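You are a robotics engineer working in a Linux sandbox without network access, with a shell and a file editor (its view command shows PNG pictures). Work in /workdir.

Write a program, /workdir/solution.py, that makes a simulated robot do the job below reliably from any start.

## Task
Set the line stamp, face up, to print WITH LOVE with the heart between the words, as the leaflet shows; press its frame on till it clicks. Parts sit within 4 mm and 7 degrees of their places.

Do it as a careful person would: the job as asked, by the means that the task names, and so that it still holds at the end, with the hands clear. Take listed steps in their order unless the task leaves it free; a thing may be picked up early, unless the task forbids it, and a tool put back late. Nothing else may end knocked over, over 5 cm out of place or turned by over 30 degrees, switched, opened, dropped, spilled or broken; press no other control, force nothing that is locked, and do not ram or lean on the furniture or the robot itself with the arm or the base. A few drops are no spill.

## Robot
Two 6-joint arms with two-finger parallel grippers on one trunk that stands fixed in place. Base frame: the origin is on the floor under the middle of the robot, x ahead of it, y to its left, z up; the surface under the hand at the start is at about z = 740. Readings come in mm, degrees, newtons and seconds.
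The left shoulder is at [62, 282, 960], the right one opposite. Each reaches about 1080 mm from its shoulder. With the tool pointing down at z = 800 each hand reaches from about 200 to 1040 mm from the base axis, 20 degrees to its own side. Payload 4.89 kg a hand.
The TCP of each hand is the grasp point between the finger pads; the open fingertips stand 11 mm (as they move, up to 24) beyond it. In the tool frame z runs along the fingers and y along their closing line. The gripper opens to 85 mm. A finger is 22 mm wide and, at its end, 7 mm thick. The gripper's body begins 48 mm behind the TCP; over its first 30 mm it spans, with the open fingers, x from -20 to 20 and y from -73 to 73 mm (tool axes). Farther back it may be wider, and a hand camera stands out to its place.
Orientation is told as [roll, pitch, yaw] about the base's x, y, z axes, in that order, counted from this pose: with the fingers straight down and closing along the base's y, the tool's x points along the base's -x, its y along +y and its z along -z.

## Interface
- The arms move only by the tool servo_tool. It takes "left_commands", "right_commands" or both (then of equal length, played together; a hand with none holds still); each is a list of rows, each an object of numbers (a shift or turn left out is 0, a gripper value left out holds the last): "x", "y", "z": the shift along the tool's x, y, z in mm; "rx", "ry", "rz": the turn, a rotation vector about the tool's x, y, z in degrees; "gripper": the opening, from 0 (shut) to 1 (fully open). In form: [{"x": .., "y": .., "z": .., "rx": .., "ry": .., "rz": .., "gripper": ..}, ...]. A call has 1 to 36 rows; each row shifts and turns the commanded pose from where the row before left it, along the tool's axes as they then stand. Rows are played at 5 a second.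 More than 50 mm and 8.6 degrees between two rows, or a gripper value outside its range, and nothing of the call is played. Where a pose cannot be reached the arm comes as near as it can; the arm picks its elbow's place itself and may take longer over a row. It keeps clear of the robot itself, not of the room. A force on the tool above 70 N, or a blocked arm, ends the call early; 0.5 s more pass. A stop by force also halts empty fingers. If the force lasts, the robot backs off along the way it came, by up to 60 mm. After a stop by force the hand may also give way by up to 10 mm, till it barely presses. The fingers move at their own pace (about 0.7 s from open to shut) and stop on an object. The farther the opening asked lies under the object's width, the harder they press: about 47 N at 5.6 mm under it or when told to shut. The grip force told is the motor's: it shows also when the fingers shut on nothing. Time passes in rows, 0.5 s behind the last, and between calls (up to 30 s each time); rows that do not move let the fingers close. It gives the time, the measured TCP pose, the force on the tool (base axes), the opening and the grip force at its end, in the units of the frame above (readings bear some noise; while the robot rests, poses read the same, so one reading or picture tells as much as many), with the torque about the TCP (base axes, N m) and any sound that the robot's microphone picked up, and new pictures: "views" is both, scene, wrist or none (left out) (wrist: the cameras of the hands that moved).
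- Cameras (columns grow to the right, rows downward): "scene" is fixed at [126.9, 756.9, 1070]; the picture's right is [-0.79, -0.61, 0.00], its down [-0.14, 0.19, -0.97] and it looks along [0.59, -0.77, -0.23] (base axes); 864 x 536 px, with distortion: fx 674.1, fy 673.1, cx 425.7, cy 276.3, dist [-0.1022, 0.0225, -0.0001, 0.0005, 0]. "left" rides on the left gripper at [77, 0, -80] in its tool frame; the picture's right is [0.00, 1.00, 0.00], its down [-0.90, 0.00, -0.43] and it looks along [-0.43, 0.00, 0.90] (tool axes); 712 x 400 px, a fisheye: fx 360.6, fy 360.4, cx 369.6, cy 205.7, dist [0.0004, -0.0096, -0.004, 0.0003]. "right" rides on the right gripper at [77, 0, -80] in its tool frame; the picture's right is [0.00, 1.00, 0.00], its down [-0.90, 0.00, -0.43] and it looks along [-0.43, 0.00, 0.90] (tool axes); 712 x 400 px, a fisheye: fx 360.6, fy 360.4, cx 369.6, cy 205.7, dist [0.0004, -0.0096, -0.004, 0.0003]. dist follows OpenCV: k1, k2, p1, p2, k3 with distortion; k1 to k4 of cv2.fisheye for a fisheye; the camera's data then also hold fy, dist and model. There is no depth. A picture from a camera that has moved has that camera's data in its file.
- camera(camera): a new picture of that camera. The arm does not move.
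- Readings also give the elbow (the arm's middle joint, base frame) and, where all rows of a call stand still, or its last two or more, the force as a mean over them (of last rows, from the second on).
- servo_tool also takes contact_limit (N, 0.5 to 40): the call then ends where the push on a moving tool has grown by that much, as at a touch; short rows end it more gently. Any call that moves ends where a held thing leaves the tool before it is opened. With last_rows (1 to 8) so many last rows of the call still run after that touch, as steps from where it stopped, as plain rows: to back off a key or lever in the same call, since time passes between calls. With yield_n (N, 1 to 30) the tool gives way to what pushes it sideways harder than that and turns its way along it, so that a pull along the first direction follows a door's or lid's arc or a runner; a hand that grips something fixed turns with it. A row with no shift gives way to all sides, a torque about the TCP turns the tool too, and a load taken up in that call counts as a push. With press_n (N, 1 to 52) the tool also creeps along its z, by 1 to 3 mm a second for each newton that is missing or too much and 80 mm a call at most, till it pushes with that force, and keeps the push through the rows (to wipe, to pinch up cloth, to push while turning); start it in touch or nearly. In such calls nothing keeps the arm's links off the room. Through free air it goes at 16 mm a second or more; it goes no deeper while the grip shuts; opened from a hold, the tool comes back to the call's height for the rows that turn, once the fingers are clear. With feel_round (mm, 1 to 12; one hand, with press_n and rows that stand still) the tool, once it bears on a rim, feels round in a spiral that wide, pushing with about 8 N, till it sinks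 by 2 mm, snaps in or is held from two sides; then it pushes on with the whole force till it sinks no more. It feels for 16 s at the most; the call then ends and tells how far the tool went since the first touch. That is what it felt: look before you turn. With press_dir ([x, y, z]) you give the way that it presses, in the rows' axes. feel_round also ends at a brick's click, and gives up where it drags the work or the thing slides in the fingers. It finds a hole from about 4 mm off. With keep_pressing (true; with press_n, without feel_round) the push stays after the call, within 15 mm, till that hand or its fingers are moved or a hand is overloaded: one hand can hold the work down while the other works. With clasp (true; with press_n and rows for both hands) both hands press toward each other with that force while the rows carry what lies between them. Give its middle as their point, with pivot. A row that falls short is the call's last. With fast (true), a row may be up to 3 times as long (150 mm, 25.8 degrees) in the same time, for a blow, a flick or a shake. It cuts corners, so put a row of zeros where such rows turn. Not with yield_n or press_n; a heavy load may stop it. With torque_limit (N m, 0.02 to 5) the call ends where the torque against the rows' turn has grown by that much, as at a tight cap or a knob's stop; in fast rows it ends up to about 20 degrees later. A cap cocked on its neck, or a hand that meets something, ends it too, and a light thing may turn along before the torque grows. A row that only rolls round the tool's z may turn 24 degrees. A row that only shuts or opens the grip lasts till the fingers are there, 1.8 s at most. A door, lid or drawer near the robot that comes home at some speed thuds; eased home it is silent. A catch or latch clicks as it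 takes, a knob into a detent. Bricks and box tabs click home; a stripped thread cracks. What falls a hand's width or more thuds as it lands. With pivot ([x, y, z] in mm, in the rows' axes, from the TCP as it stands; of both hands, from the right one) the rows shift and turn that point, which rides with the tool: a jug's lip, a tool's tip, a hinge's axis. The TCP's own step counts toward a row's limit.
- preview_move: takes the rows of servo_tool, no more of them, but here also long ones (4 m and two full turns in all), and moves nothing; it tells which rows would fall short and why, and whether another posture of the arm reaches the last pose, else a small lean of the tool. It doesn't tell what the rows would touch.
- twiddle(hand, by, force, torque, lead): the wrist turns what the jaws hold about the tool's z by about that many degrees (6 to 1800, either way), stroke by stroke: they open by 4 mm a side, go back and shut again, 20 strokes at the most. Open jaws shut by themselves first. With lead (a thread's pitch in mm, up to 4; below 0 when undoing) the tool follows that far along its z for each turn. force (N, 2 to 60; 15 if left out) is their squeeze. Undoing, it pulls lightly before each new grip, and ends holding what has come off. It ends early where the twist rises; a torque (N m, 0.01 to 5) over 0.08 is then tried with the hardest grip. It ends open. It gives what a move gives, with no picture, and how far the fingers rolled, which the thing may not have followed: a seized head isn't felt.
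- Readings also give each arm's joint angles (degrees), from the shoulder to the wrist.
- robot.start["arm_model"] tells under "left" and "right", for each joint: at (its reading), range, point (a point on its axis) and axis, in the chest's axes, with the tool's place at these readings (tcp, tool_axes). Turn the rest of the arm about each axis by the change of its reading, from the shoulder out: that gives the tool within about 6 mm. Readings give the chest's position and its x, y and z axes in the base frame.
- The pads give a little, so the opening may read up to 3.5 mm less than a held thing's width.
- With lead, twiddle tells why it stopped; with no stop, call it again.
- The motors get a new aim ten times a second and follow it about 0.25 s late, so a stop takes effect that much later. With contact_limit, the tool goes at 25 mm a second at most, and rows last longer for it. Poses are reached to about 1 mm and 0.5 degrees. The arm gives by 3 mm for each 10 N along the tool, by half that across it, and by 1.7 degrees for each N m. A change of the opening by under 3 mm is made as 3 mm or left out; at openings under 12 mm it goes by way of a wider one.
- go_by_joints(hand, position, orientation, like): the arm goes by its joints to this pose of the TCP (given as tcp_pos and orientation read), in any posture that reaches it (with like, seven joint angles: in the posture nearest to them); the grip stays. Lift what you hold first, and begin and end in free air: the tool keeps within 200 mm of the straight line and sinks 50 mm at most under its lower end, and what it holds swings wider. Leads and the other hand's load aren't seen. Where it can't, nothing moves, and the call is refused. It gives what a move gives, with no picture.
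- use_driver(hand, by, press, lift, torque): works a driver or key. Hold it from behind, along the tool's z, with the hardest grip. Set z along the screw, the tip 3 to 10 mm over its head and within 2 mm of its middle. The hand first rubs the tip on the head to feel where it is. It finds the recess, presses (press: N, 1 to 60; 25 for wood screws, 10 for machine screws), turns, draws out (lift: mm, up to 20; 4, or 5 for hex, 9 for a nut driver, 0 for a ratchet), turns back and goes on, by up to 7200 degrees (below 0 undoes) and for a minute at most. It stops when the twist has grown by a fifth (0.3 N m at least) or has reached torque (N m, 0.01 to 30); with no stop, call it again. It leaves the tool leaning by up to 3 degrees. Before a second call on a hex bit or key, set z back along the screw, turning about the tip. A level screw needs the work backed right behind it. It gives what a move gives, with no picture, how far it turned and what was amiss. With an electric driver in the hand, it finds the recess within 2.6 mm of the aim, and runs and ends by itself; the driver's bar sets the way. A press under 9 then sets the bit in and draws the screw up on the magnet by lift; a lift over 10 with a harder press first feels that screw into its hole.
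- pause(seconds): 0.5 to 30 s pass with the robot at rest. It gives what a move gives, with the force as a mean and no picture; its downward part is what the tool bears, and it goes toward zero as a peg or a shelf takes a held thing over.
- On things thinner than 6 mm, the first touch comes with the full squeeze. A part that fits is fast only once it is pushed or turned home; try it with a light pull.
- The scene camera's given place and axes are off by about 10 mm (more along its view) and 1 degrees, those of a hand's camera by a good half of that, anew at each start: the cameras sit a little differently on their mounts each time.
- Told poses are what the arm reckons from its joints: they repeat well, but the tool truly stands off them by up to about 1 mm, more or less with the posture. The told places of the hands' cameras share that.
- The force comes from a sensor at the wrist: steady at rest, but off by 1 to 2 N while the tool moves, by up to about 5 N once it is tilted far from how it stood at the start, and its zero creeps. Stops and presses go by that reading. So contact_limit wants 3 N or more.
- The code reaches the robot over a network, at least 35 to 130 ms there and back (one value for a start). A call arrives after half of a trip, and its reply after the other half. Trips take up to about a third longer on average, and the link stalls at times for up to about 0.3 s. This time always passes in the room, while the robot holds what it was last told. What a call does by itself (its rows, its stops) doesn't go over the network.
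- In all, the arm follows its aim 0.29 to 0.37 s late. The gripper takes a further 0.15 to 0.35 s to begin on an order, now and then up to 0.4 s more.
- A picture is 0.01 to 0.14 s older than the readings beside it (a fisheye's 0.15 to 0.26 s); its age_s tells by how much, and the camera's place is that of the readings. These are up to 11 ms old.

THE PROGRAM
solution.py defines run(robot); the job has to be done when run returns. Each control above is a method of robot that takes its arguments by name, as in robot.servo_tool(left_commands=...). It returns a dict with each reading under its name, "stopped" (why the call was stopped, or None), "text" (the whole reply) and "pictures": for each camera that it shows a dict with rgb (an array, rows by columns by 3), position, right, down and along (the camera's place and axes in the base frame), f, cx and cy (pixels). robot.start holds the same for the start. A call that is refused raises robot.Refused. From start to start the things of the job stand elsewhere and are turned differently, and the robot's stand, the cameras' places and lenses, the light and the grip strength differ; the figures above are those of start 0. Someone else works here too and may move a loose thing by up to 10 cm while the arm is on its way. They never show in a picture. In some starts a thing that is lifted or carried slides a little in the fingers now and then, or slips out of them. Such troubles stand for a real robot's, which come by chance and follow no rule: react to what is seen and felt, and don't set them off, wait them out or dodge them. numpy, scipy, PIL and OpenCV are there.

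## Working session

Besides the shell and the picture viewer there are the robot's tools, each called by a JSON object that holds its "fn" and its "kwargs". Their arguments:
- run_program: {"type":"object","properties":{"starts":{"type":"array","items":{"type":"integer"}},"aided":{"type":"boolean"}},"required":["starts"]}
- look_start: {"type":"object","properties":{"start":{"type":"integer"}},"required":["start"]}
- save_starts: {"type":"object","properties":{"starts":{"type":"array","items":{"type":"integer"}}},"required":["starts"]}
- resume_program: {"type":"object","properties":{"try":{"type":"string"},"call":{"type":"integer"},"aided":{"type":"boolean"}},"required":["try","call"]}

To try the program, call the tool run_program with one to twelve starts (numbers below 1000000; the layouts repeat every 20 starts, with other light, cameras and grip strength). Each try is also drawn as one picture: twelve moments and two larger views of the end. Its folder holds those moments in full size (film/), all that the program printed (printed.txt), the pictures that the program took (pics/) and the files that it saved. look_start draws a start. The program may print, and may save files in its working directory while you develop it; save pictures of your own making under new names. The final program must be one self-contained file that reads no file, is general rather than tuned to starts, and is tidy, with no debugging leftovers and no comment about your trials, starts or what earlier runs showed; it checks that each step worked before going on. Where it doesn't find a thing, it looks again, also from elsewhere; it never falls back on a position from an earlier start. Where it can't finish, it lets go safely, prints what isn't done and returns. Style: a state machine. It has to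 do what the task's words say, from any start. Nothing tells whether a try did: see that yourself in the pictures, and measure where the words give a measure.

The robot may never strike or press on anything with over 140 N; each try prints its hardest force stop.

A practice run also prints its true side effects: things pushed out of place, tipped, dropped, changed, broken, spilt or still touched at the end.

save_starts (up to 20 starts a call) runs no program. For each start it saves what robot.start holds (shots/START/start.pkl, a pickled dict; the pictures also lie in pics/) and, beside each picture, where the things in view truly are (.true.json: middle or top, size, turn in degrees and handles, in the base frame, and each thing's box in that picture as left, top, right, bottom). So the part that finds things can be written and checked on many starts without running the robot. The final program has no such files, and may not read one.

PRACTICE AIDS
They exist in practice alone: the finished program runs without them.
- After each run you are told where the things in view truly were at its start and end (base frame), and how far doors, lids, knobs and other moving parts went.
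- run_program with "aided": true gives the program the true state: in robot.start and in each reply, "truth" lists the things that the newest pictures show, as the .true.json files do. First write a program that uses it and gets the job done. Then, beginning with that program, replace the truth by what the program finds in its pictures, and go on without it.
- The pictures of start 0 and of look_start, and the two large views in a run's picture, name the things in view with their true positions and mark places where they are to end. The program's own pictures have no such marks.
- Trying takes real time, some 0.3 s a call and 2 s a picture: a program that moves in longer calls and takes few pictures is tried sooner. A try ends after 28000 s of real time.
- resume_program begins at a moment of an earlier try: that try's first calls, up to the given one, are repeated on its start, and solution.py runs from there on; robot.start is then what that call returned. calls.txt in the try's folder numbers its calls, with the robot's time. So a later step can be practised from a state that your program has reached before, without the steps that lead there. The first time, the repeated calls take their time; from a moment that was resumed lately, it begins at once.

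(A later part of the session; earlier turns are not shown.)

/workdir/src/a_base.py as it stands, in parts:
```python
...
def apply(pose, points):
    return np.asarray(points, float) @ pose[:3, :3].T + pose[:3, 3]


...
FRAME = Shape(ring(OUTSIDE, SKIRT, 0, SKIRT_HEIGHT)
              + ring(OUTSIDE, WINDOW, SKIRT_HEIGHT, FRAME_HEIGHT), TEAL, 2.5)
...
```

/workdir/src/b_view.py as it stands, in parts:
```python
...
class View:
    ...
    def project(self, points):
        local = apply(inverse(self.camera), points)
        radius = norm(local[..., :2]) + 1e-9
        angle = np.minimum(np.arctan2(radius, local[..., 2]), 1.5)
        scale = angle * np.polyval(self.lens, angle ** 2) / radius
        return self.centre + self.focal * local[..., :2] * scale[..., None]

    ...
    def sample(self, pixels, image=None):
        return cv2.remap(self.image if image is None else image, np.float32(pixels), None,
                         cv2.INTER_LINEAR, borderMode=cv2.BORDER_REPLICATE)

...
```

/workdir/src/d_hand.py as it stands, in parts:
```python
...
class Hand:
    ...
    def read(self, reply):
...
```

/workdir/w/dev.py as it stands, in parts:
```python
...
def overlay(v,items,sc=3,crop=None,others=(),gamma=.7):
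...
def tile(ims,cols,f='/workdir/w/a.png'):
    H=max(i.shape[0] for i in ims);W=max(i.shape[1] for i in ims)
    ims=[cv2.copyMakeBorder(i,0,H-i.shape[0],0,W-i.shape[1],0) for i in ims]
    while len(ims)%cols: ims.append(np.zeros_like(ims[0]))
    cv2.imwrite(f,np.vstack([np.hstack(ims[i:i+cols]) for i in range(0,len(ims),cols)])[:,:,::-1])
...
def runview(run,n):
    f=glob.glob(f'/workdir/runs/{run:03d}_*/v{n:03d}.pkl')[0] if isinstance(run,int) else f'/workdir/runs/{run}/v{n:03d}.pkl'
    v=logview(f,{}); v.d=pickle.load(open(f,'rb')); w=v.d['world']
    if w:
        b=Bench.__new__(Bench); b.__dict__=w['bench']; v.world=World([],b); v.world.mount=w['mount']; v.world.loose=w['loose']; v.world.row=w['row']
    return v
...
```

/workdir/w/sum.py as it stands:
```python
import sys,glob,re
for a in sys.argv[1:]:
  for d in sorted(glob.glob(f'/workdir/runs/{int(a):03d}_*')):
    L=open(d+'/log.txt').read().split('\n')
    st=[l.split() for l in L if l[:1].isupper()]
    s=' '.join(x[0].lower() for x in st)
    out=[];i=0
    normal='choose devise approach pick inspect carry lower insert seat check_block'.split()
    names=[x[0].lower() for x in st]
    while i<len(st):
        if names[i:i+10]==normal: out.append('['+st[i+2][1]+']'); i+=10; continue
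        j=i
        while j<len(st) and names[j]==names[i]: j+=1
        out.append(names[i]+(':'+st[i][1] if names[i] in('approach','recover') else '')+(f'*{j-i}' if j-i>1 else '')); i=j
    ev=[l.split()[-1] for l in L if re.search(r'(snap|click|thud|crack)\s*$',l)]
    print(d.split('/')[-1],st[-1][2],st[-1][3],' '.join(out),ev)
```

```bash
cd /workdir && python w/sum.py 25 | cut -c1-1700; grep -A110 "STAGED row wrong" runs/025_start17/log.txt | grep -v "fit [WITHhLO]" | cut -c1-170
```

```text
025_start17 t=744 cpu=98 survey identify*10 puzzle choose devise approach:W pick inspect carry seek_mount inspect carry lower insert seat check_block [I] [T] choose devise approach:H pick inspect carry seek_mount inspect carry lower insert seat check_block [heart] choose devise approach:L pick inspect carry lower withdraw inspect carry lower withdraw seek_mount inspect carry lower insert seat check_block [O] choose devise approach:V pick inspect carry seek_mount inspect carry lower insert seat check_block [E] choose check_row identify*2 puzzle choose devise approach:E pick inspect put_down identify*2 puzzle choose devise approach:V devise approach:V pick inspect recover:V identify*2 puzzle choose devise approach:V identify*2 puzzle choose devise approach:V identify*2 puzzle choose devise approach:V identify*2 puzzle choose devise approach:V identify*2 puzzle choose devise approach:V identify*2 puzzle choose devise approach:V identify*2 puzzle choose devise approach:V identify*2 puzzle choose devise approach:V identify*2 puzzle choose devise approach:V identify*2 puzzle choose devise approach:V identify*2 puzzle choose devise approach:V identify*2 puzzle choose devise approach:V identify*2 puzzle choose devise approach:V identify*2 puzzle choose devise approach:V identify*2 puzzle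 choose devise approach:V identify*2 puzzle choose devise approach:V identify*2 puzzle choose devise wind_up []
025_start18 t=793 cpu=109 survey identify*10 puzzle choose devise approach:W pick inspect carry seek_mount inspect carry lower insert seat check_block [I] [T] choose devise approach:H pick inspect carry seek_mount inspect carry lower insert seat check_block [heart] choose devise approach:L pick inspect carry lower withdraw inspect carry lower withdraw seek_mount inspect carry lower insert seat check_block [O] choose devise approach:V pick inspect carry seek_mount inspect carry lower insert seat check_block [E] choose check_row identify*2 puzzle*2 choose devise approach:E pick inspect put_down identify*2 puzzle choose devise approach:V devise approach:V pick inspect put_down identify*2 puzzle choose devise approach:V pick inspect carry seek_mount inspect carry lower insert seat check_block choose devise approach:E pick inspect carry lower insert lower insert seat check_block choose check_row devise approach:frame identify puzzle choose survey identify puzzle choose check_row devise approach:frame pick inspect recover:frame identify puzzle choose survey identify puzzle choose check_row devise wind_up []
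   STAGED row wrong
CHECK_ROW E t=511 cpu=60
   mv r 11 [765.8 -68.1 881.9] err [-0.28  0.08  0.65  0.1   0.2   0.2 ] op 29.2 sq 0 F [0.2 0.1 0.8]   
   view 77 right
   fit stamp 0.70/1353 [720.6 -70.2 740.   86.1   0. ] moved [-1.09  0.08  0.   -0.   -0.    0.09]
   fit E 0.77/155 [ 715.8 -139.3  755.    86.2    0. ] moved [-1.29  0.12 -0.    0.   -0.    0.07]
   mv r 16 [720.6 -72.3 869. ] err [-0.45  0.03  0.93 -0.   -0.3  -0.2 ] op 29.2 sq 0 F [0.6 0.3 0.3]   
   view 78 right
   fit stamp 0.55/1035 [720.7 -69.5 740.   86.1   0. ] moved [ 0.68 -0.08  0.   -0.   -0.   -0.06]
IDENTIFY V t=521 cpu=63
   mv r 16 [ 767.9 -121.   854.8] err [-0.39 -0.64 -0.86 -0.    0.    0.  ] op 29.2 sq 0 F [-0.2  0.6  0.3]   
   view 79 right
   read [('V', 0.79, 0), ('V', 0.2, 7), ('V', 0.19, 8), ('V', 0.12, 32), ('E', 0.09, 0)] [ 716.5 -121.9  754.7   86.5    0. ]
IDENTIFY V t=527 cpu=64
PUZZLE V t=527 cpu=64
CHOOSE V t=527 cpu=64
DEVISE V t=527 cpu=64
APPROACH E t=527 cpu=65
   mv r 11 [ 716.2 -143.9  826.2] err [ 0.29 -0.73 -0.29  0.1   0.    0.05] op 29.2 sq 0 F [0.7 0.5 0.5]   
   view 80 right
   fit E 0.55/140 [ 715.8 -137.6  754.7   87.8    0. ] moved [ 1.    0.06 -0.3   0.    0.    1.61]
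PICK E t=533 cpu=65
   mv r 1 [ 715.2 -142.2  817.9] err [-0.35  0.45 -0.29  0.1  -0.   -0.04] op 29.2 sq 0 F [0.2 0.5 0.5]   
   mv r 7 [ 716.3 -142.6  790.1] err [ 0.01 -0.66  0.51  0.1  -0.   -0.04] op 29.2 sq 0 F [0.7 0.5 0.6] 7.0  
   mv r 0 [ 716.3 -142.6  790.3] err  op 19.1 sq 22 F [0.6 0.3 0.8]   
   mv r 3 [ 715.8 -142.5  823. ] err [-0.08  0.5   0.3   0.    0.   -0.  ] op 19.1 sq 22 F [ 0.1  0.2 -0.2]   
INSPECT E t=540 cpu=65
   view 81 right
   fit E 0.53/122 [ 716.1 -137.4  786.2   87.8    0.1] moved [-0.   -0.05 -1.12 -0.   -0.    0.  ]
   fit E 0.53/122 [ 716.1 -137.4  786.2   87.8    0.1] moved [-3.85 -0.05 -1.66 -0.   10.    0.  ]
PUT_DOWN E t=541 cpu=66
   mv r 13 [599.3 -70.3 812.7] err [ 0.27  0.07 -0.28  0.    0.2  -0.  ] op 19.1 sq 22 F [0.3 0.2 0.2]   
   mv r 11 [599.3 -70.2 782. ] err [ 0.4   0.17 -0.56  0.    0.    0.  ] op 19.1 sq 22 F [0.3 0.4 0.7] 5.0  
   mv r 10 [599.4 -70.3 775.1] err [ 0.31  0.07 -2.66  0.    0.    0.  ] op 19.1 sq 22 F [0.4 0.2 1.1] 4 stopped in row 10 (right hand): the force on the tool changed by 
   mv r 0 [599.5 -70.2 775.1] err  op 29.2 sq 0 F [0.2 0.4 0.5]   
   mv r 3 [599.4 -70.4 810.5] err [ 0.22 -0.2  -0.4   0.    0.    0.  ] op 29.2 sq 0 F [0.4 0.  0.2]   
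IDENTIFY E t=554 cpu=66
   mv r 2 [654.6 -69.4 838.3] err [ 0.06 -0.01  0.64  0.2   0.   -0.  ] op 29.2 sq 0 F [0.3 0.3 0.5]   
   view 82 right
   read [('E', 0.68, 0), ('E', 0.59, 0), ('V', 0.42, 0), ('V', 0.42, 0), ('E', 0.37, 0)] [603.  -70.6 739.7   0.8   0. ]
IDENTIFY E t=556 cpu=68
PUZZLE E t=556 cpu=68
CHOOSE E t=556 cpu=68
DEVISE E t=556 cpu=68
APPROACH V t=556 cpu=68
   mv r 11 [ 716.5 -126.1  825.8] err [ 0.21 -0.23 -0.19 -0.2  -0.    0.15] op 29.2 sq 0 F [0.3 0.5 0.4]   
   view 83 right
   fit V 0.45/164 [ 713.5 -124.5  760.9   91.6   10. ] moved [-2.76  2.85  6.2   9.86 -1.58  5.29]
DEVISE V t=562 cpu=68
APPROACH V t=562 cpu=68
   mv r 2 [ 725.  -130.7  830.7] err [ 0.07  0.73  0.02  0.27 -0.27 -0.06] op 29.2 sq 0 F [-0.3  0.6  0.6]   
   view 84 right
   fit V 0.51/152 [ 713.5 -124.1  760.7   91.9   12.7] moved [ 0.31 -0.05 -0.16  2.61 -0.98  0.51]
PICK V t=564 cpu=68
   mv r 1 [ 728.4 -130.9  821.7] err [-0.06 -1.18 -0.06  0.16  0.13 -0.18] op 29.2 sq 0 F [-0.4  0.3  0.6]   
   mv r 7 [ 721.3 -129.6  795.8] err [-0.19  0.15 -0.21 -0.23 -0.08 -0.13] op 29.2 sq 0 F [-0.1  0.5  0.7] 7.0  
   mv r 0 [ 721.3 -129.4  796.7] err  op 18.7 sq 18 F [-0.4  0.6  3.7]   
   mv r 3 [ 720.8 -129.6  826. ] err [ 0.23  0.32  0.88 -0.   -0.    0.  ] op 11.5 sq 0 F [-0.3  0.4  0.6]  stopped in row 3 (right hand): the held thing left the tool; t
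INSPECT V t=571 cpu=68
   view 85 right
RECOVER V t=572 cpu=68
   mv r 0 [ 720.9 -129.6  826.1] err  op 29.5 sq 0 F [-0.3  0.4  0.2]   
   mv r 3 [ 729.1 -131.4  860.4] err [ 0.15 -0.32 -0.31 -0.   -0.    0.  ] op 29.5 sq 0 F [-0.4  0.6  0.1]   
IDENTIFY V t=576 cpu=68
   mv r 14 [ 762.2 -123.3  853.8] err [ 0.71  0.11  0.14  0.1  -0.1   0.1 ] op 29.5 sq 0 F [-0.1  0.   0. ]   
   view 86 right
   read [('V', 0.62, 0), ('V', 0.35, 14), ('V', 0.33, 14), ('E', 0.3, 3), ('E', 0.26, 0)] [ 712.3 -132.4  754.7   91.8    0. ]
IDENTIFY V t=580 cpu=70
PUZZLE V t=580 cpu=70
CHOOSE V t=580 cpu=70
DEVISE V t=580 cpu=70
APPROACH V t=580 cpu=70
   mv r 12 [ 712.8 -136.1  824.6] err [-0.31 -0.37  1.01  0.1  -0.2   0.13] op 29.5 sq 0 F [0.7 0.3 0.4]   
   view 87 right
   fit V 0.24/147 [ 712.5 -137.7  761.5   95.6    7.4] moved [-5.33 -0.02  6.78  1.78  7.23  3.62]
IDENTIFY V t=586 cpu=70
   mv r 12 [ 763.  -131.7  853.1] err [-0.31 -0.24  0.84  0.    0.1  -0.1 ] op 29.5 sq 0 F [-0.2  0.2 -0.2]   
   view 88 right
   read [('V', 0.69, 0), ('E', 0.42, 4), ('E', 0.35, 15), ('E', 0.28, 5), ('E', 0.26, 0)] [ 712.  -132.4  754.7   92.2    0. ]
IDENTIFY V t=591 cpu=71
PUZZLE V t=591 cpu=71
CHOOSE V t=591 cpu=71
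DEVISE V t=591 cpu=71
APPROACH V t=591 cpu=71
   mv r 12 [ 712.3 -136.5  825.7] err [ 0.15 -0.11 -0.09  0.   -0.1   0.11] op 29.5 sq 0 F [0.7 0.3 0.6]   
   view 89 right
   fit V 0.23/160 [ 712.2 -137.9  760.5  101.3   11. ] moved [-5.6   0.01  5.78  3.61 10.36  8.67]
IDENTIFY V t=596 cpu=72
   mv r 12 [ 762.1 -131.2  855. ] err [ 0.31  0.19 -1.06  0.3   0.2  -0.4 ] op 29.5 sq 0 F [0.3 0.1 0.3]   
   view 90 right
   read [('V', 0.72, 0), ('V', 0.32, 16), ('V', 0.32, 17), ('E', 0.31, 0), ('E', 0.31, 0)] [ 712.3 -132.5  754.7   93.5    0. ]
IDENTIFY V t=601 cpu=73
PUZZLE V t=601 cpu=73
CHOOSE V t=601 cpu=73
DEVISE V t=601 cpu=73
APPROACH V t=601 cpu=73
   mv r 12 [ 712.7 -135.6  825. ] err [-0.91 -0.17  0.61  0.3   0.1   0.4 ] op 29.5 sq 0 F [0.1 0.3 0.3]   
   view 91 right
   fit V 0.24/164 [ 712.5 -137.9  761.5   97.7    8.3] moved [-5.39  0.19  6.77  2.03  8.04  4.01]
IDENTIFY V t=607 cpu=73
   mv r 12 [ 762.6 -131.7  853.1] err [ 0.12 -0.13  0.84  0.1   0.1  -0.2 ] op 29.5 sq 0 F [0.1 0.1 0.1]   
   view 92 right
   read [('V', 0.7, 0), ('V', 0.34, 18), ('V', 0.33, 20), ('E', 0.28, 2), ('E', 0.25, 0)] [ 712.1 -132.5  754.7   93.1    0. ]
IDENTIFY V t=611 cpu=75
```

```bash
cd /workdir && grep -A90 "STAGED frame drop" runs/025_start18/log.txt | cut -c1-170; ls runs/025_start18/film
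```

```text
   STAGED frame drop
   mv r 18 [625.4  34.1 809.9] err [0.04 0.5  1.27 0.2  0.03 0.19] op 45.9 sq 21 F [-0.3 -0.2 -0.4]   
   mv r 0 [625.4  34.  809.9] err  op 60.5 sq 0 F [ 0.  -0.4 -0.1]   
RECOVER frame t=736 cpu=92
   mv r 0 [625.4  34.  809.9] err  op 56.3 sq 0 F [ 0.1 -0.2  0.1]   
   mv r 3 [625.6  34.4 845.7] err [ 0.07  0.32 -0.8   0.    0.    0.  ] op 56.3 sq 0 F [-0.2 -0.4 -0.3]   
IDENTIFY frame t=739 cpu=92
PUZZLE frame t=739 cpu=92
CHOOSE frame t=739 cpu=92
SURVEY frame t=739 cpu=92
   mv r 18 [ 431.2 -600.  1019.7] err [-1.2  0.   0.3  0.1  0.1  0.1] op 56.3 sq 0 F [ 0.4  0.5 -0.3]   
   mv l 8 [ 469.7  319.7 1059.6] err [ 0.24 -0.3   0.44 -0.26 -0.1  -0.3 ] op 85.1 sq 0 F [-0.1  0.2  0.5]   
   view 115 left
   mv l 6 [ 690.1  319.1 1058.6] err [-0.29 -0.9   1.37  0.07  0.2   0.2 ] op 85.1 sq 0 F [0.  0.2 1.1]   
   view 116 left
   mv l 6 [ 689.9   99.9 1060.7] err [ 0.2  -0.1  -0.68 -0.03  0.2   0.2 ] op 85.1 sq 0 F [-0.1 -0.1  1.3]   
   view 117 left
   mv l 6 [ 469.9   59.1 1059.6] err [ 0.04 -0.9   0.41  0.11 -0.1  -0.1 ] op 85.1 sq 0 F [ 0.1 -0.3  1. ]   
   view 118 left
   mv l 14 [ 429.3  599.1 1020.5] err [ 0.7 -0.9 -0.5  0.   0.1 -0.1] op 85.1 sq 0 F [-0.3 -0.6  0.5]   
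   mv r 8 [ 468.8 -319.8 1061. ] err [ 1.33  0.2  -0.82  0.09 -0.2   0.1 ] op 85.1 sq 0 F [-0.7 -0.9  0.2]   
   view 119 right
   mv r 6 [ 690.1 -319.8 1059.3] err [-0.2   0.2   0.68  0.14 -0.   -0.3 ] op 85.1 sq 0 F [-0.7  0.   0.3]   
   view 120 right
   mv r 6 [ 690.9  -99.9 1060.7] err [-0.79  0.1  -0.82 -0.21  0.3   0.1 ] op 85.1 sq 0 F [-0.6 -1.  -0.3]   
   view 121 right
   mv r 6 [ 469.8  -60.5 1059.8] err [ 0.17 -0.5   0.23  0.11 -0.2  -0.1 ] op 85.1 sq 0 F [ 0.  -0.4  0.4]   
   view 122 right
   fit frame 0.33/3378 [655.8  41.4 740.  150.    0. ] moved [ -2.54   2.74 -13.     0.    -0.    -0.04]
   fit frame 0.45/3428 [653.3  40.9 750.6 149.8  25.5] moved [ 1.97  1.71 10.64 25.52 -0.26 -0.06]
   fit stamp 0.70/8407 [649.9  10.  740.  -30.7   0. ] moved [-1.34  2.1   0.    0.   -0.   -0.72]
IDENTIFY frame t=774 cpu=108
PUZZLE frame t=774 cpu=108
CHOOSE frame t=774 cpu=108
CHECK_ROW frame t=774 cpu=108
   mv r 8 [707.5   9.2 865.2] err [ 0.45  0.39  0.52 -0.1   0.1  -0.1 ] op 28.3 sq 0 F [-0.5  0.   0.5]   
   view 123 right
   fit stamp 0.72/837 [650.8  10.1 740.  -30.8   0. ] moved [ 0.7   0.53  0.    0.   -0.   -0.06]
   fit W 0.78/143 [708.1 -24.2 755.  -30.6   0. ] moved [ 0.22 -0.11  0.    0.   -0.    0.19]
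   fit I 0.77/87 [693.5 -15.4 755.  -31.    0. ] moved [ 0.14 -0.   -0.    0.    0.   -0.2 ]
   fit T 0.76/95 [681.4  -8.2 755.  -30.7   0. ] moved [ 0.1  -0.05 -0.    0.    0.    0.11]
   fit H 0.77/136 [666.9   0.6 755.  -30.7   0. ] moved [ 0.05  0.13 -0.    0.    0.    0.11]
   fit heart 0.74/99 [650.5  10.3 755.  -30.6   0. ] moved [ 0.05  0.1  -0.    0.    0.    0.22]
   fit L 0.74/97 [635.8  19.2 755.  -31.1   0. ] moved [-0.08  0.15 -0.    0.    0.   -0.28]
   fit O 0.77/117 [621.5  27.4 755.  -31.1   0. ] moved [-0.09 -0.04 -0.    0.   -0.   -0.29]
   fit V 0.81/93 [606.   36.7 755.  -30.5   0. ] moved [-0.17  0.01 -0.    0.   -0.    0.24]
   fit E 0.87/15 [591.4  45.2 755.  -30.8   0. ] moved [-1.08 -0.18 -0.    0.   -0.   -0.06]
DEVISE frame t=793 cpu=109
WIND_UP frame t=793 cpu=109
   mv r 18 [ 427.9 -598.7 1021.4] err [ 2.1  1.3 -1.4  0.2 -0.1  0.3] op 28.3 sq 0 F [-0.1  0.3  0.3]   
00_0s.png
01_24s.png
02_82s.png
03_104s.png
04_149s.png
05_187s.png
06_264s.png
07_331s.png
08_457s.png
09_573s.png
10_754s.png
11_799s.png
```

```bash
cd /workdir && cat > w/t38.py <<'E'
exec(open('w/dev.py').read())
v=runview('025_start18',123); print(v.d['truth']['stamp frame'],v.d['truth']['stamp mount'])
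a=overlay(v,[(FRAME,v.world.loose['frame'])],2); b=overlay(v,[],2)
tile([b,a],1)
v=runview('025_start17',87); print(v.d['truth']['letter v type block'])
E
python w/t38.py
```

```text
{'name': 'stamp frame', 'centre': [656.0, 45.0, 757.0], 'size': [179.0, 46.0, 9.0], 'yaw': 150.0, 'tilt': 37, 'foot_top_z': [740.0, 775.0]} {'name': 'stamp mount', 'centre': [652.0, 10.0, 752.0], 'size': [179.0, 46.0, 24.0], 'yaw': 149.0, 'tilt': 0, 'foot_top_z': [740.0, 764.0]}
{'name': 'letter v type block', 'centre': [717.0, -132.0, 771.0], 'size': [17.0, 25.0, 24.0], 'yaw': 93.0, 'tilt': 31, 'foot_top_z': [755.0, 788.0]}
```

View /workdir/w/a.png

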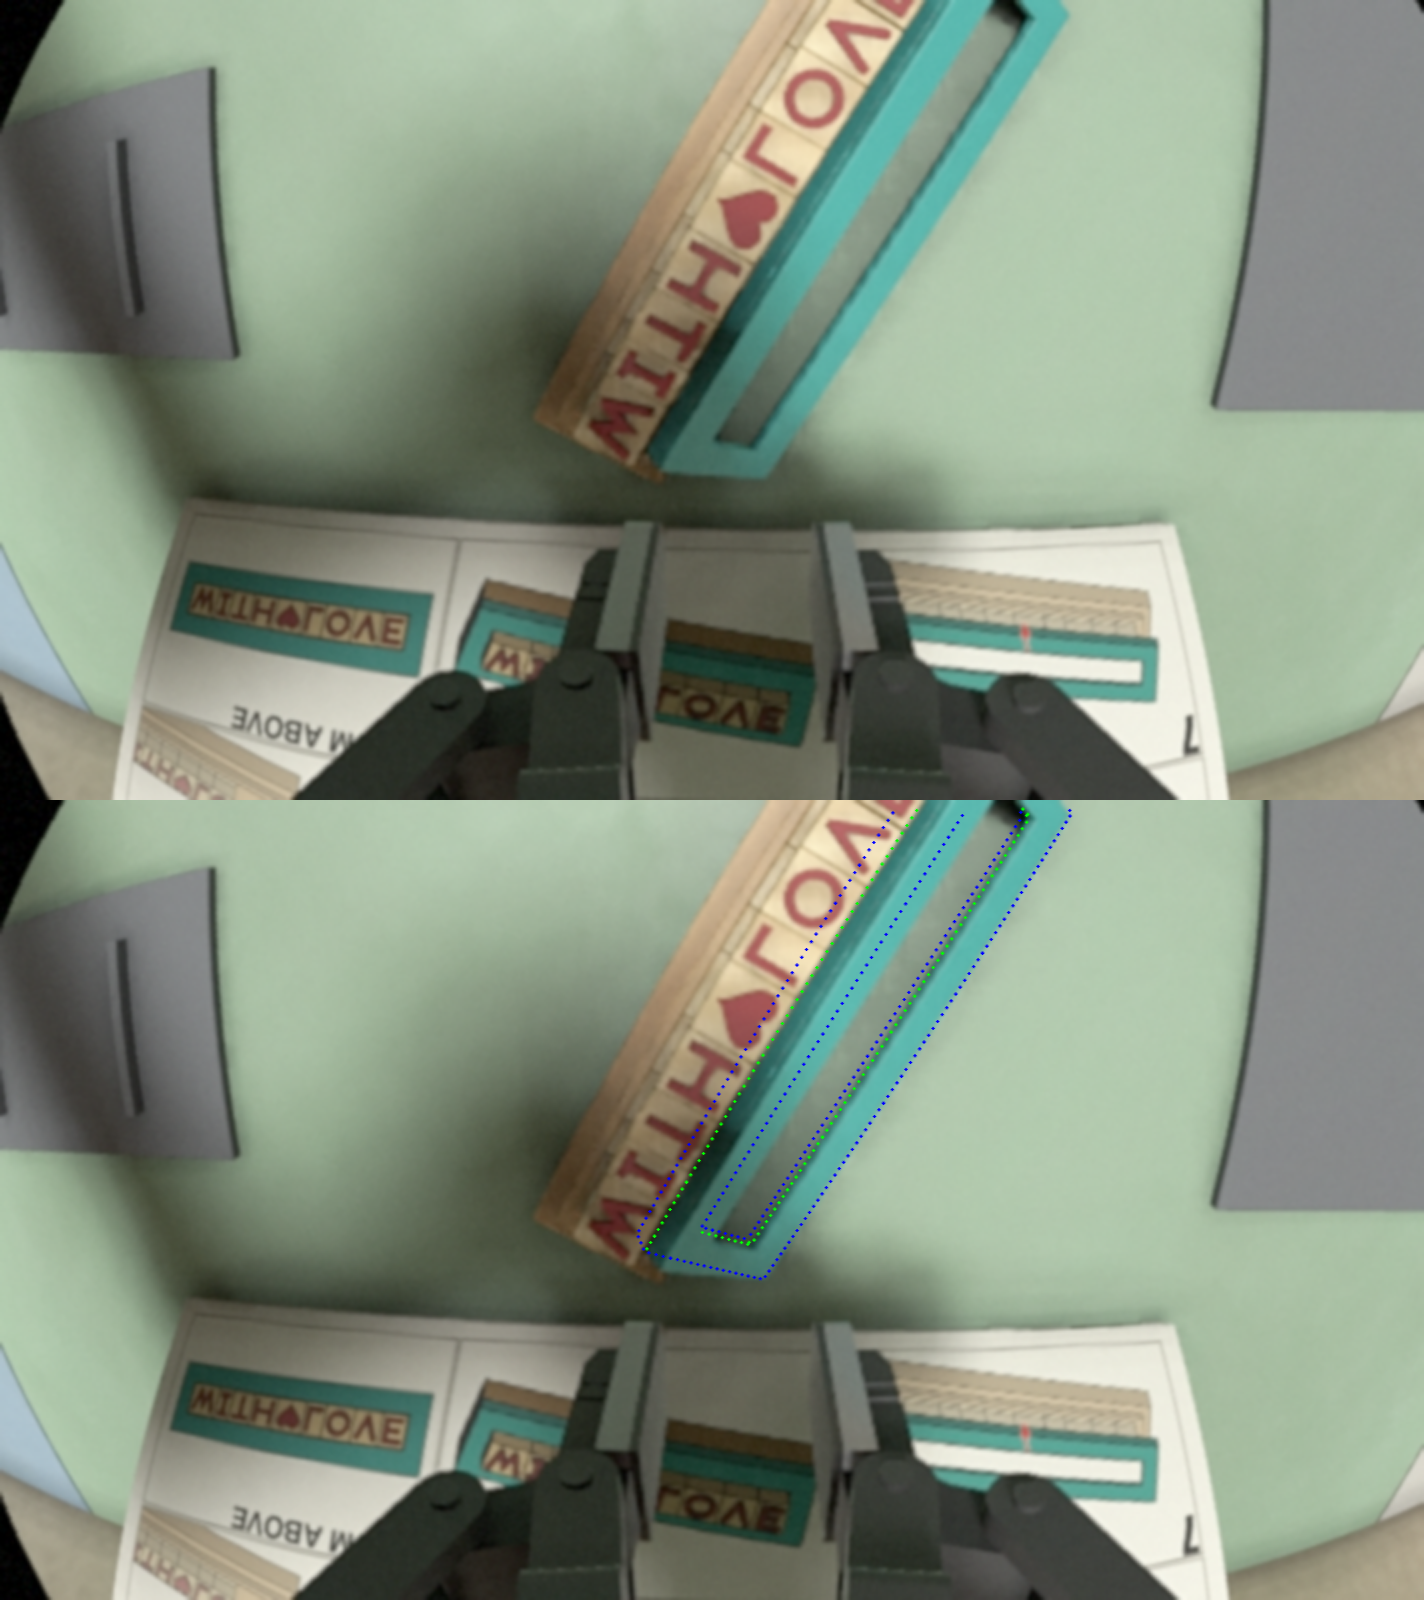

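```bash
cd /workdir && grep -B7 "left the tool" runs/0{1[5-9],2[0-5]}_*/log.txt | grep -E "left the tool|[A-Z]{4,} |mv" | cut -d/ -f2- | sed 's/log.txt//; s/err \[[^]]*\]//' | cut -c1-170 | tail -80
```

```text
017_start2/-   mv r 0 [680.5 -95.1 790.1] err  op 26.9 sq 5 F [-6.6 -1.  31.1]   
017_start2/-   mv r 0 [681.  -95.2 790.1] err  op 25.3 sq 8 F [-6.2 -3.  38.9]   
017_start2/-   mv r 0 [681.5 -94.9 790.1] err  op 25.3 sq 7 F [-8.1 -1.7 49.4]   
017_start2/:   mv r 6 [682.3 -95.4 791.2]  op 23.2 sq 0 F [0.2 0.4 4.1]  stopped in row 3 (right hand): the held thing left the tool; the comma 
017_start2/-   mv r 4 [641.9 -72.7 797.1]  op 26.4 sq 0 F [-0.5 -0.1 -0.2] 5.0  
017_start2/-   mv r 10 [642.1 -72.3 790.9]  op 26.4 sq 0 F [-0.1 -0.3  0.5] 5.0 stopped in row 10 (right hand): the force on the tool changed by as mu 
017_start2/-   mv r 0 [642.4 -72.1 790.6] err  op 26.9 sq 1 F [-2.7 -1.5 11. ]   
017_start2/-   mv r 0 [643.  -71.7 790.5] err  op 23.2 sq 4 F [-3.2 -0.3 19.4]   
017_start2/-   mv r 0 [643.3 -71.7 790.3] err  op 23.2 sq 5 F [-5.2 -1.4 30.4]   
017_start2/-   mv r 0 [643.7 -71.3 790.2] err  op 24.0 sq 7 F [-5.9 -3.3 40.7]   
017_start2/-   mv r 0 [644.2 -71.1 790.1] err  op 24.0 sq 8 F [-6.9 -2.  51.4]   
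017_start2/:   mv r 6 [639.5 -74.5 802. ]  op 25.9 sq 0 F [-0.2 -0.1 -0.5]  stopped in row 6 (right hand): the held thing left the tool; the comma 
017_start2/-   mv r 4 [602.1 -50.5 796.4]  op 25.9 sq 0 F [-0.3 -0.2 -0.2] 5.0  
017_start2/-   mv r 9 [602.1 -50.6 790.9]  op 25.9 sq 0 F [-0.2 -0.5  0.2] 5.0 stopped in row 8 (right hand): the force on the tool changed by as muc 
017_start2/-   mv r 0 [602.3 -50.3 790.5] err  op 26.4 sq 1 F [-3.  -1.8 11.2]   
017_start2/-   mv r 0 [602.4 -49.5 790.7] err  op 23.2 sq 4 F [-2.6 -2.7 20.1]   
017_start2/-   mv r 0 [602.7 -49.4 790.5] err  op 23.2 sq 5 F [-3.8 -2.2 30.2]   
017_start2/-   mv r 0 [603.4 -49.2 790.2] err  op 23.7 sq 6 F [-6.1 -3.3 39.6]   
017_start2/-   mv r 0 [603.8 -49.  790.1] err  op 24.0 sq 7 F [-7.  -1.8 49.8]   
017_start2/:   mv r 6 [604.8 -49.6 790.9]  op 22.4 sq 0 F [0.1 0.4 4. ]  stopped in row 3 (right hand): the held thing left the tool; the comma 
017_start2/-   mv r 4 [679.6 -97.6 796.8]  op 26.4 sq 0 F [ 0.  -0.3 -0.1] 5.0  
017_start2/-   mv r 10 [679.6 -97.7 790.9]  op 26.4 sq 0 F [-0.2 -0.5  0.7] 5.0 stopped in row 10 (right hand): the force on the tool changed by as mu 
017_start2/-   mv r 0 [679.9 -97.4 790.5] err  op 26.9 sq 1 F [-3.4 -1.7 12.8]   
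017_start2/-   mv r 0 [680.2 -97.2 790.5] err  op 23.2 sq 5 F [-4.8 -2.3 19.4]   
017_start2/-   mv r 0 [680.4 -97.1 790.3] err  op 23.2 sq 5 F [-3.9 -1.4 29.1]   
017_start2/-   mv r 0 [680.9 -96.8 790.2] err  op 23.7 sq 7 F [-6.4 -2.5 39.7]   
017_start2/-   mv r 0 [681.5 -96.5 790.2] err  op 24.0 sq 8 F [-8.3 -3.  49.6]   
017_start2/:   mv r 6 [678.8 -98.  801.6]  op 26.4 sq 0 F [-0.3 -0.4 -0.2]  stopped in row 6 (right hand): the held thing left the tool; the comma 
018_start3/-   mv l 7 [638.2 331.7 781.6]  op 29.3 sq 0 F [0.4 0.4 0.9] 7.0  
018_start3/-   mv l 0 [638.  331.8 781.5] err  op 18.8 sq 24 F [0.5 0.4 1. ]   
018_start3/-   mv l 4 [638.3 331.9 823.4]  op 18.8 sq 24 F [ 0.3  0.  -0.5]   
018_start3/-INSPECT E t=574 cpu=66
018_start3/-CARRY E t=575 cpu=66
018_start3/:   mv l 26 [684.8  69.4 823.3]  op 13.6 sq 0 F [0.2 0.1 0.5]  stopped in row 24 (left hand): the held thing left the tool; the comma 
019_start4/-   mv l 16 [572.3 278.4 810.9]  op 28.9 sq 0 F [ 0.   0.  -0.6]   
019_start4/-PICK V t=350 cpu=32
019_start4/-   mv l 1 [572.9 278.8 802.5]  op 28.9 sq 0 F [ 0.   0.1 -0.7]   
019_start4/-   mv l 7 [573.3 278.7 776.1]  op 28.9 sq 0 F [ 0.   0.3 -0.3] 7.0  
019_start4/-   mv l 0 [573.1 278.7 776.1] err  op 19.1 sq 34 F [-0.1  0.3 -0.3]   
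019_start4/:   mv l 5 [572.6 278.7 824. ]  op 13.3 sq 0 F [ 0.2  0.3 -0.6]  stopped in row 5 (left hand): the held thing left the tool; the comman 
019_start5/-   mv r 0 [740.1   1.8 775.9] err  op 18.7 sq 28 F [-0.7 -0.5 -0.2]   
019_start5/-   mv r 5 [740.1   1.7 823.7]  op 18.7 sq 29 F [ 0.4  0.  -0.9]   
019_start5/-INSPECT O t=384 cpu=42
019_start5/-CARRY O t=385 cpu=43
019_start5/:   mv r 9 [704.  -66.8 823.9]  op 13.3 sq 0 F [-0.1 -0.8 -0.3]  stopped in row 5 (right hand): the held thing left the tool; the comma 
020_start12/-   mv l 7 [806.3 175.3 781.5]  op 28.8 sq 0 F [-0.1 -0.5  1.1] 7.0  
020_start12/-   mv l 0 [806.3 175.3 781.5] err  op 18.8 sq 34 F [-0.4 -0.1  1.1]   
020_start12/-   mv l 4 [806.3 175.8 823.5]  op 18.8 sq 34 F [-0.2  0.5 -0.1]   
020_start12/-INSPECT L t=319 cpu=39
020_start12/-CARRY L t=320 cpu=39
020_start12/:   mv l 18 [755.   50.9 822.7]  op 13.5 sq 0 F [0.5 0.4 0.4]  stopped in row 11 (left hand): the held thing left the tool; the comma 
020_start12/-   mv r 0 [594.3 207.5 779.1] err  op 18.8 sq 35 F [ 0.2 -0.5 -0.1]   
020_start12/-   mv r 5 [594.4 207.3 827.2]  op 18.8 sq 35 F [ 0.2 -0.6 -1.2]   
020_start12/-INSPECT O t=391 cpu=50
020_start12/-PUT_DOWN O t=392 cpu=51
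020_start12/:   mv r 14 [595.8 145.2 826.6]  op 13.2 sq 0 F [-0.5  0.2 -1.3]  stopped in row 6 (right hand): the held thing left the tool; the comma 
020_start12/-   mv r 7 [596.3  56.  778.4]  op 28.8 sq 0 F [-0.1 -1.  -0.5] 7.0  
020_start12/-   mv r 0 [595.7  55.7 778.8] err  op 18.8 sq 36 F [-0.4 -0.4 -0.7]   
020_start12/-   mv r 5 [595.5  55.6 826.5]  op 18.8 sq 25 F [ 0.1 -0.9 -2.2]   
020_start12/-INSPECT O t=805 cpu=76
020_start12/-PUT_DOWN O t=806 cpu=76
020_start12/:   mv r 24 [595.8  55.8 826.5]  op 13.5 sq 0 F [-0.6 -0.7 -1.3]  stopped in row 20 (right hand): the held thing left the tool; the comm 
022_start4/-   mv l 14 [ 674.5 -211.5  812.8]  op 56.2 sq 0 F [ 0.   0.9 -1.4]   
022_start4/-PICK frame t=1347 cpu=248
022_start4/-   mv l 1 [ 673.8 -210.5  803. ]  op 56.2 sq 0 F [ 0.5  0.9 -1.4]   
022_start4/-   mv l 7 [ 673.7 -210.7  777. ]  op 56.2 sq 0 F [ 0.1  0.6 -0.7] 7.0  
022_start4/-   mv l 0 [ 673.8 -210.7  777.1] err  op 46.0 sq 40 F [-0.3  0.7 -0.9]   
022_start4/:   mv l 3 [ 674.  -210.8  812.4]  op 40.6 sq 0 F [ 0.3  0.9 -1.4]  stopped in row 3 (left hand): the held thing left the tool; the comman 
023_start12/-   mv l 7 [807.  175.  781.3]  op 28.8 sq 0 F [-0.2  0.1  1.2] 7.0  
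023_start12/-   mv l 0 [807.  175.  781.4] err  op 19.2 sq 35 F [-0.2  0.2  1.5]   
023_start12/-   mv l 4 [807.2 175.  823.2]  op 19.2 sq 35 F [-0.7 -0.3  0.8]   
023_start12/-INSPECT L t=308 cpu=40
023_start12/-CARRY L t=309 cpu=40
023_start12/:   mv l 18 [787.7 129.  823.3]  op 13.2 sq 0 F [0.5 1.  0.5]  stopped in row 5 (left hand): the held thing left the tool; the comman 
025_start17/-   mv r 2 [ 725.  -130.7  830.7]  op 29.2 sq 0 F [-0.3  0.6  0.6]   
025_start17/-PICK V t=564 cpu=68
025_start17/-   mv r 1 [ 728.4 -130.9  821.7]  op 29.2 sq 0 F [-0.4  0.3  0.6]   
025_start17/-   mv r 7 [ 721.3 -129.6  795.8]  op 29.2 sq 0 F [-0.1  0.5  0.7] 7.0  
025_start17/-   mv r 0 [ 721.3 -129.4  796.7] err  op 18.7 sq 18 F [-0.4  0.6  3.7]   
025_start17/:   mv r 3 [ 720.8 -129.6  826. ]  op 11.5 sq 0 F [-0.3  0.4  0.6]  stopped in row 3 (right hand): the held thing left the tool; the comma 
```

```bash
cd /workdir && cat > w/t39.py <<'E'
exec(open('w/dev.py').read())
ims=[]
for run,ns in (('025_start18',(119,120,121)),('022_start4',(166,167,168))):
  for n in ns:
    v=runview(run,n); R=v.world.bench.rest
    x,y=np.meshgrid(np.arange(-125,125,.4),np.arange(-70,70,.4))
    P=apply(R,np.dstack([x,y,np.full(x.shape,13.)]))
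    im=(255*(v.sample(v.project(P))/255).clip(0,1)**.7).astype(np.uint8).copy()
    for gx in range(-120,121,20): cv2.line(im,(int((gx+125)/.4),0),(int((gx+125)/.4),12 if gx else 30),(255,0,0),1)
    for gy in range(-60,61,20): cv2.line(im,(0,int((gy+70)/.4)),(12 if gy else 30,int((gy+70)/.4)),(255,0,0),1)
    ims.append(im)
tile(ims,3)
E
python w/t39.py
```

```text
(no output)
```

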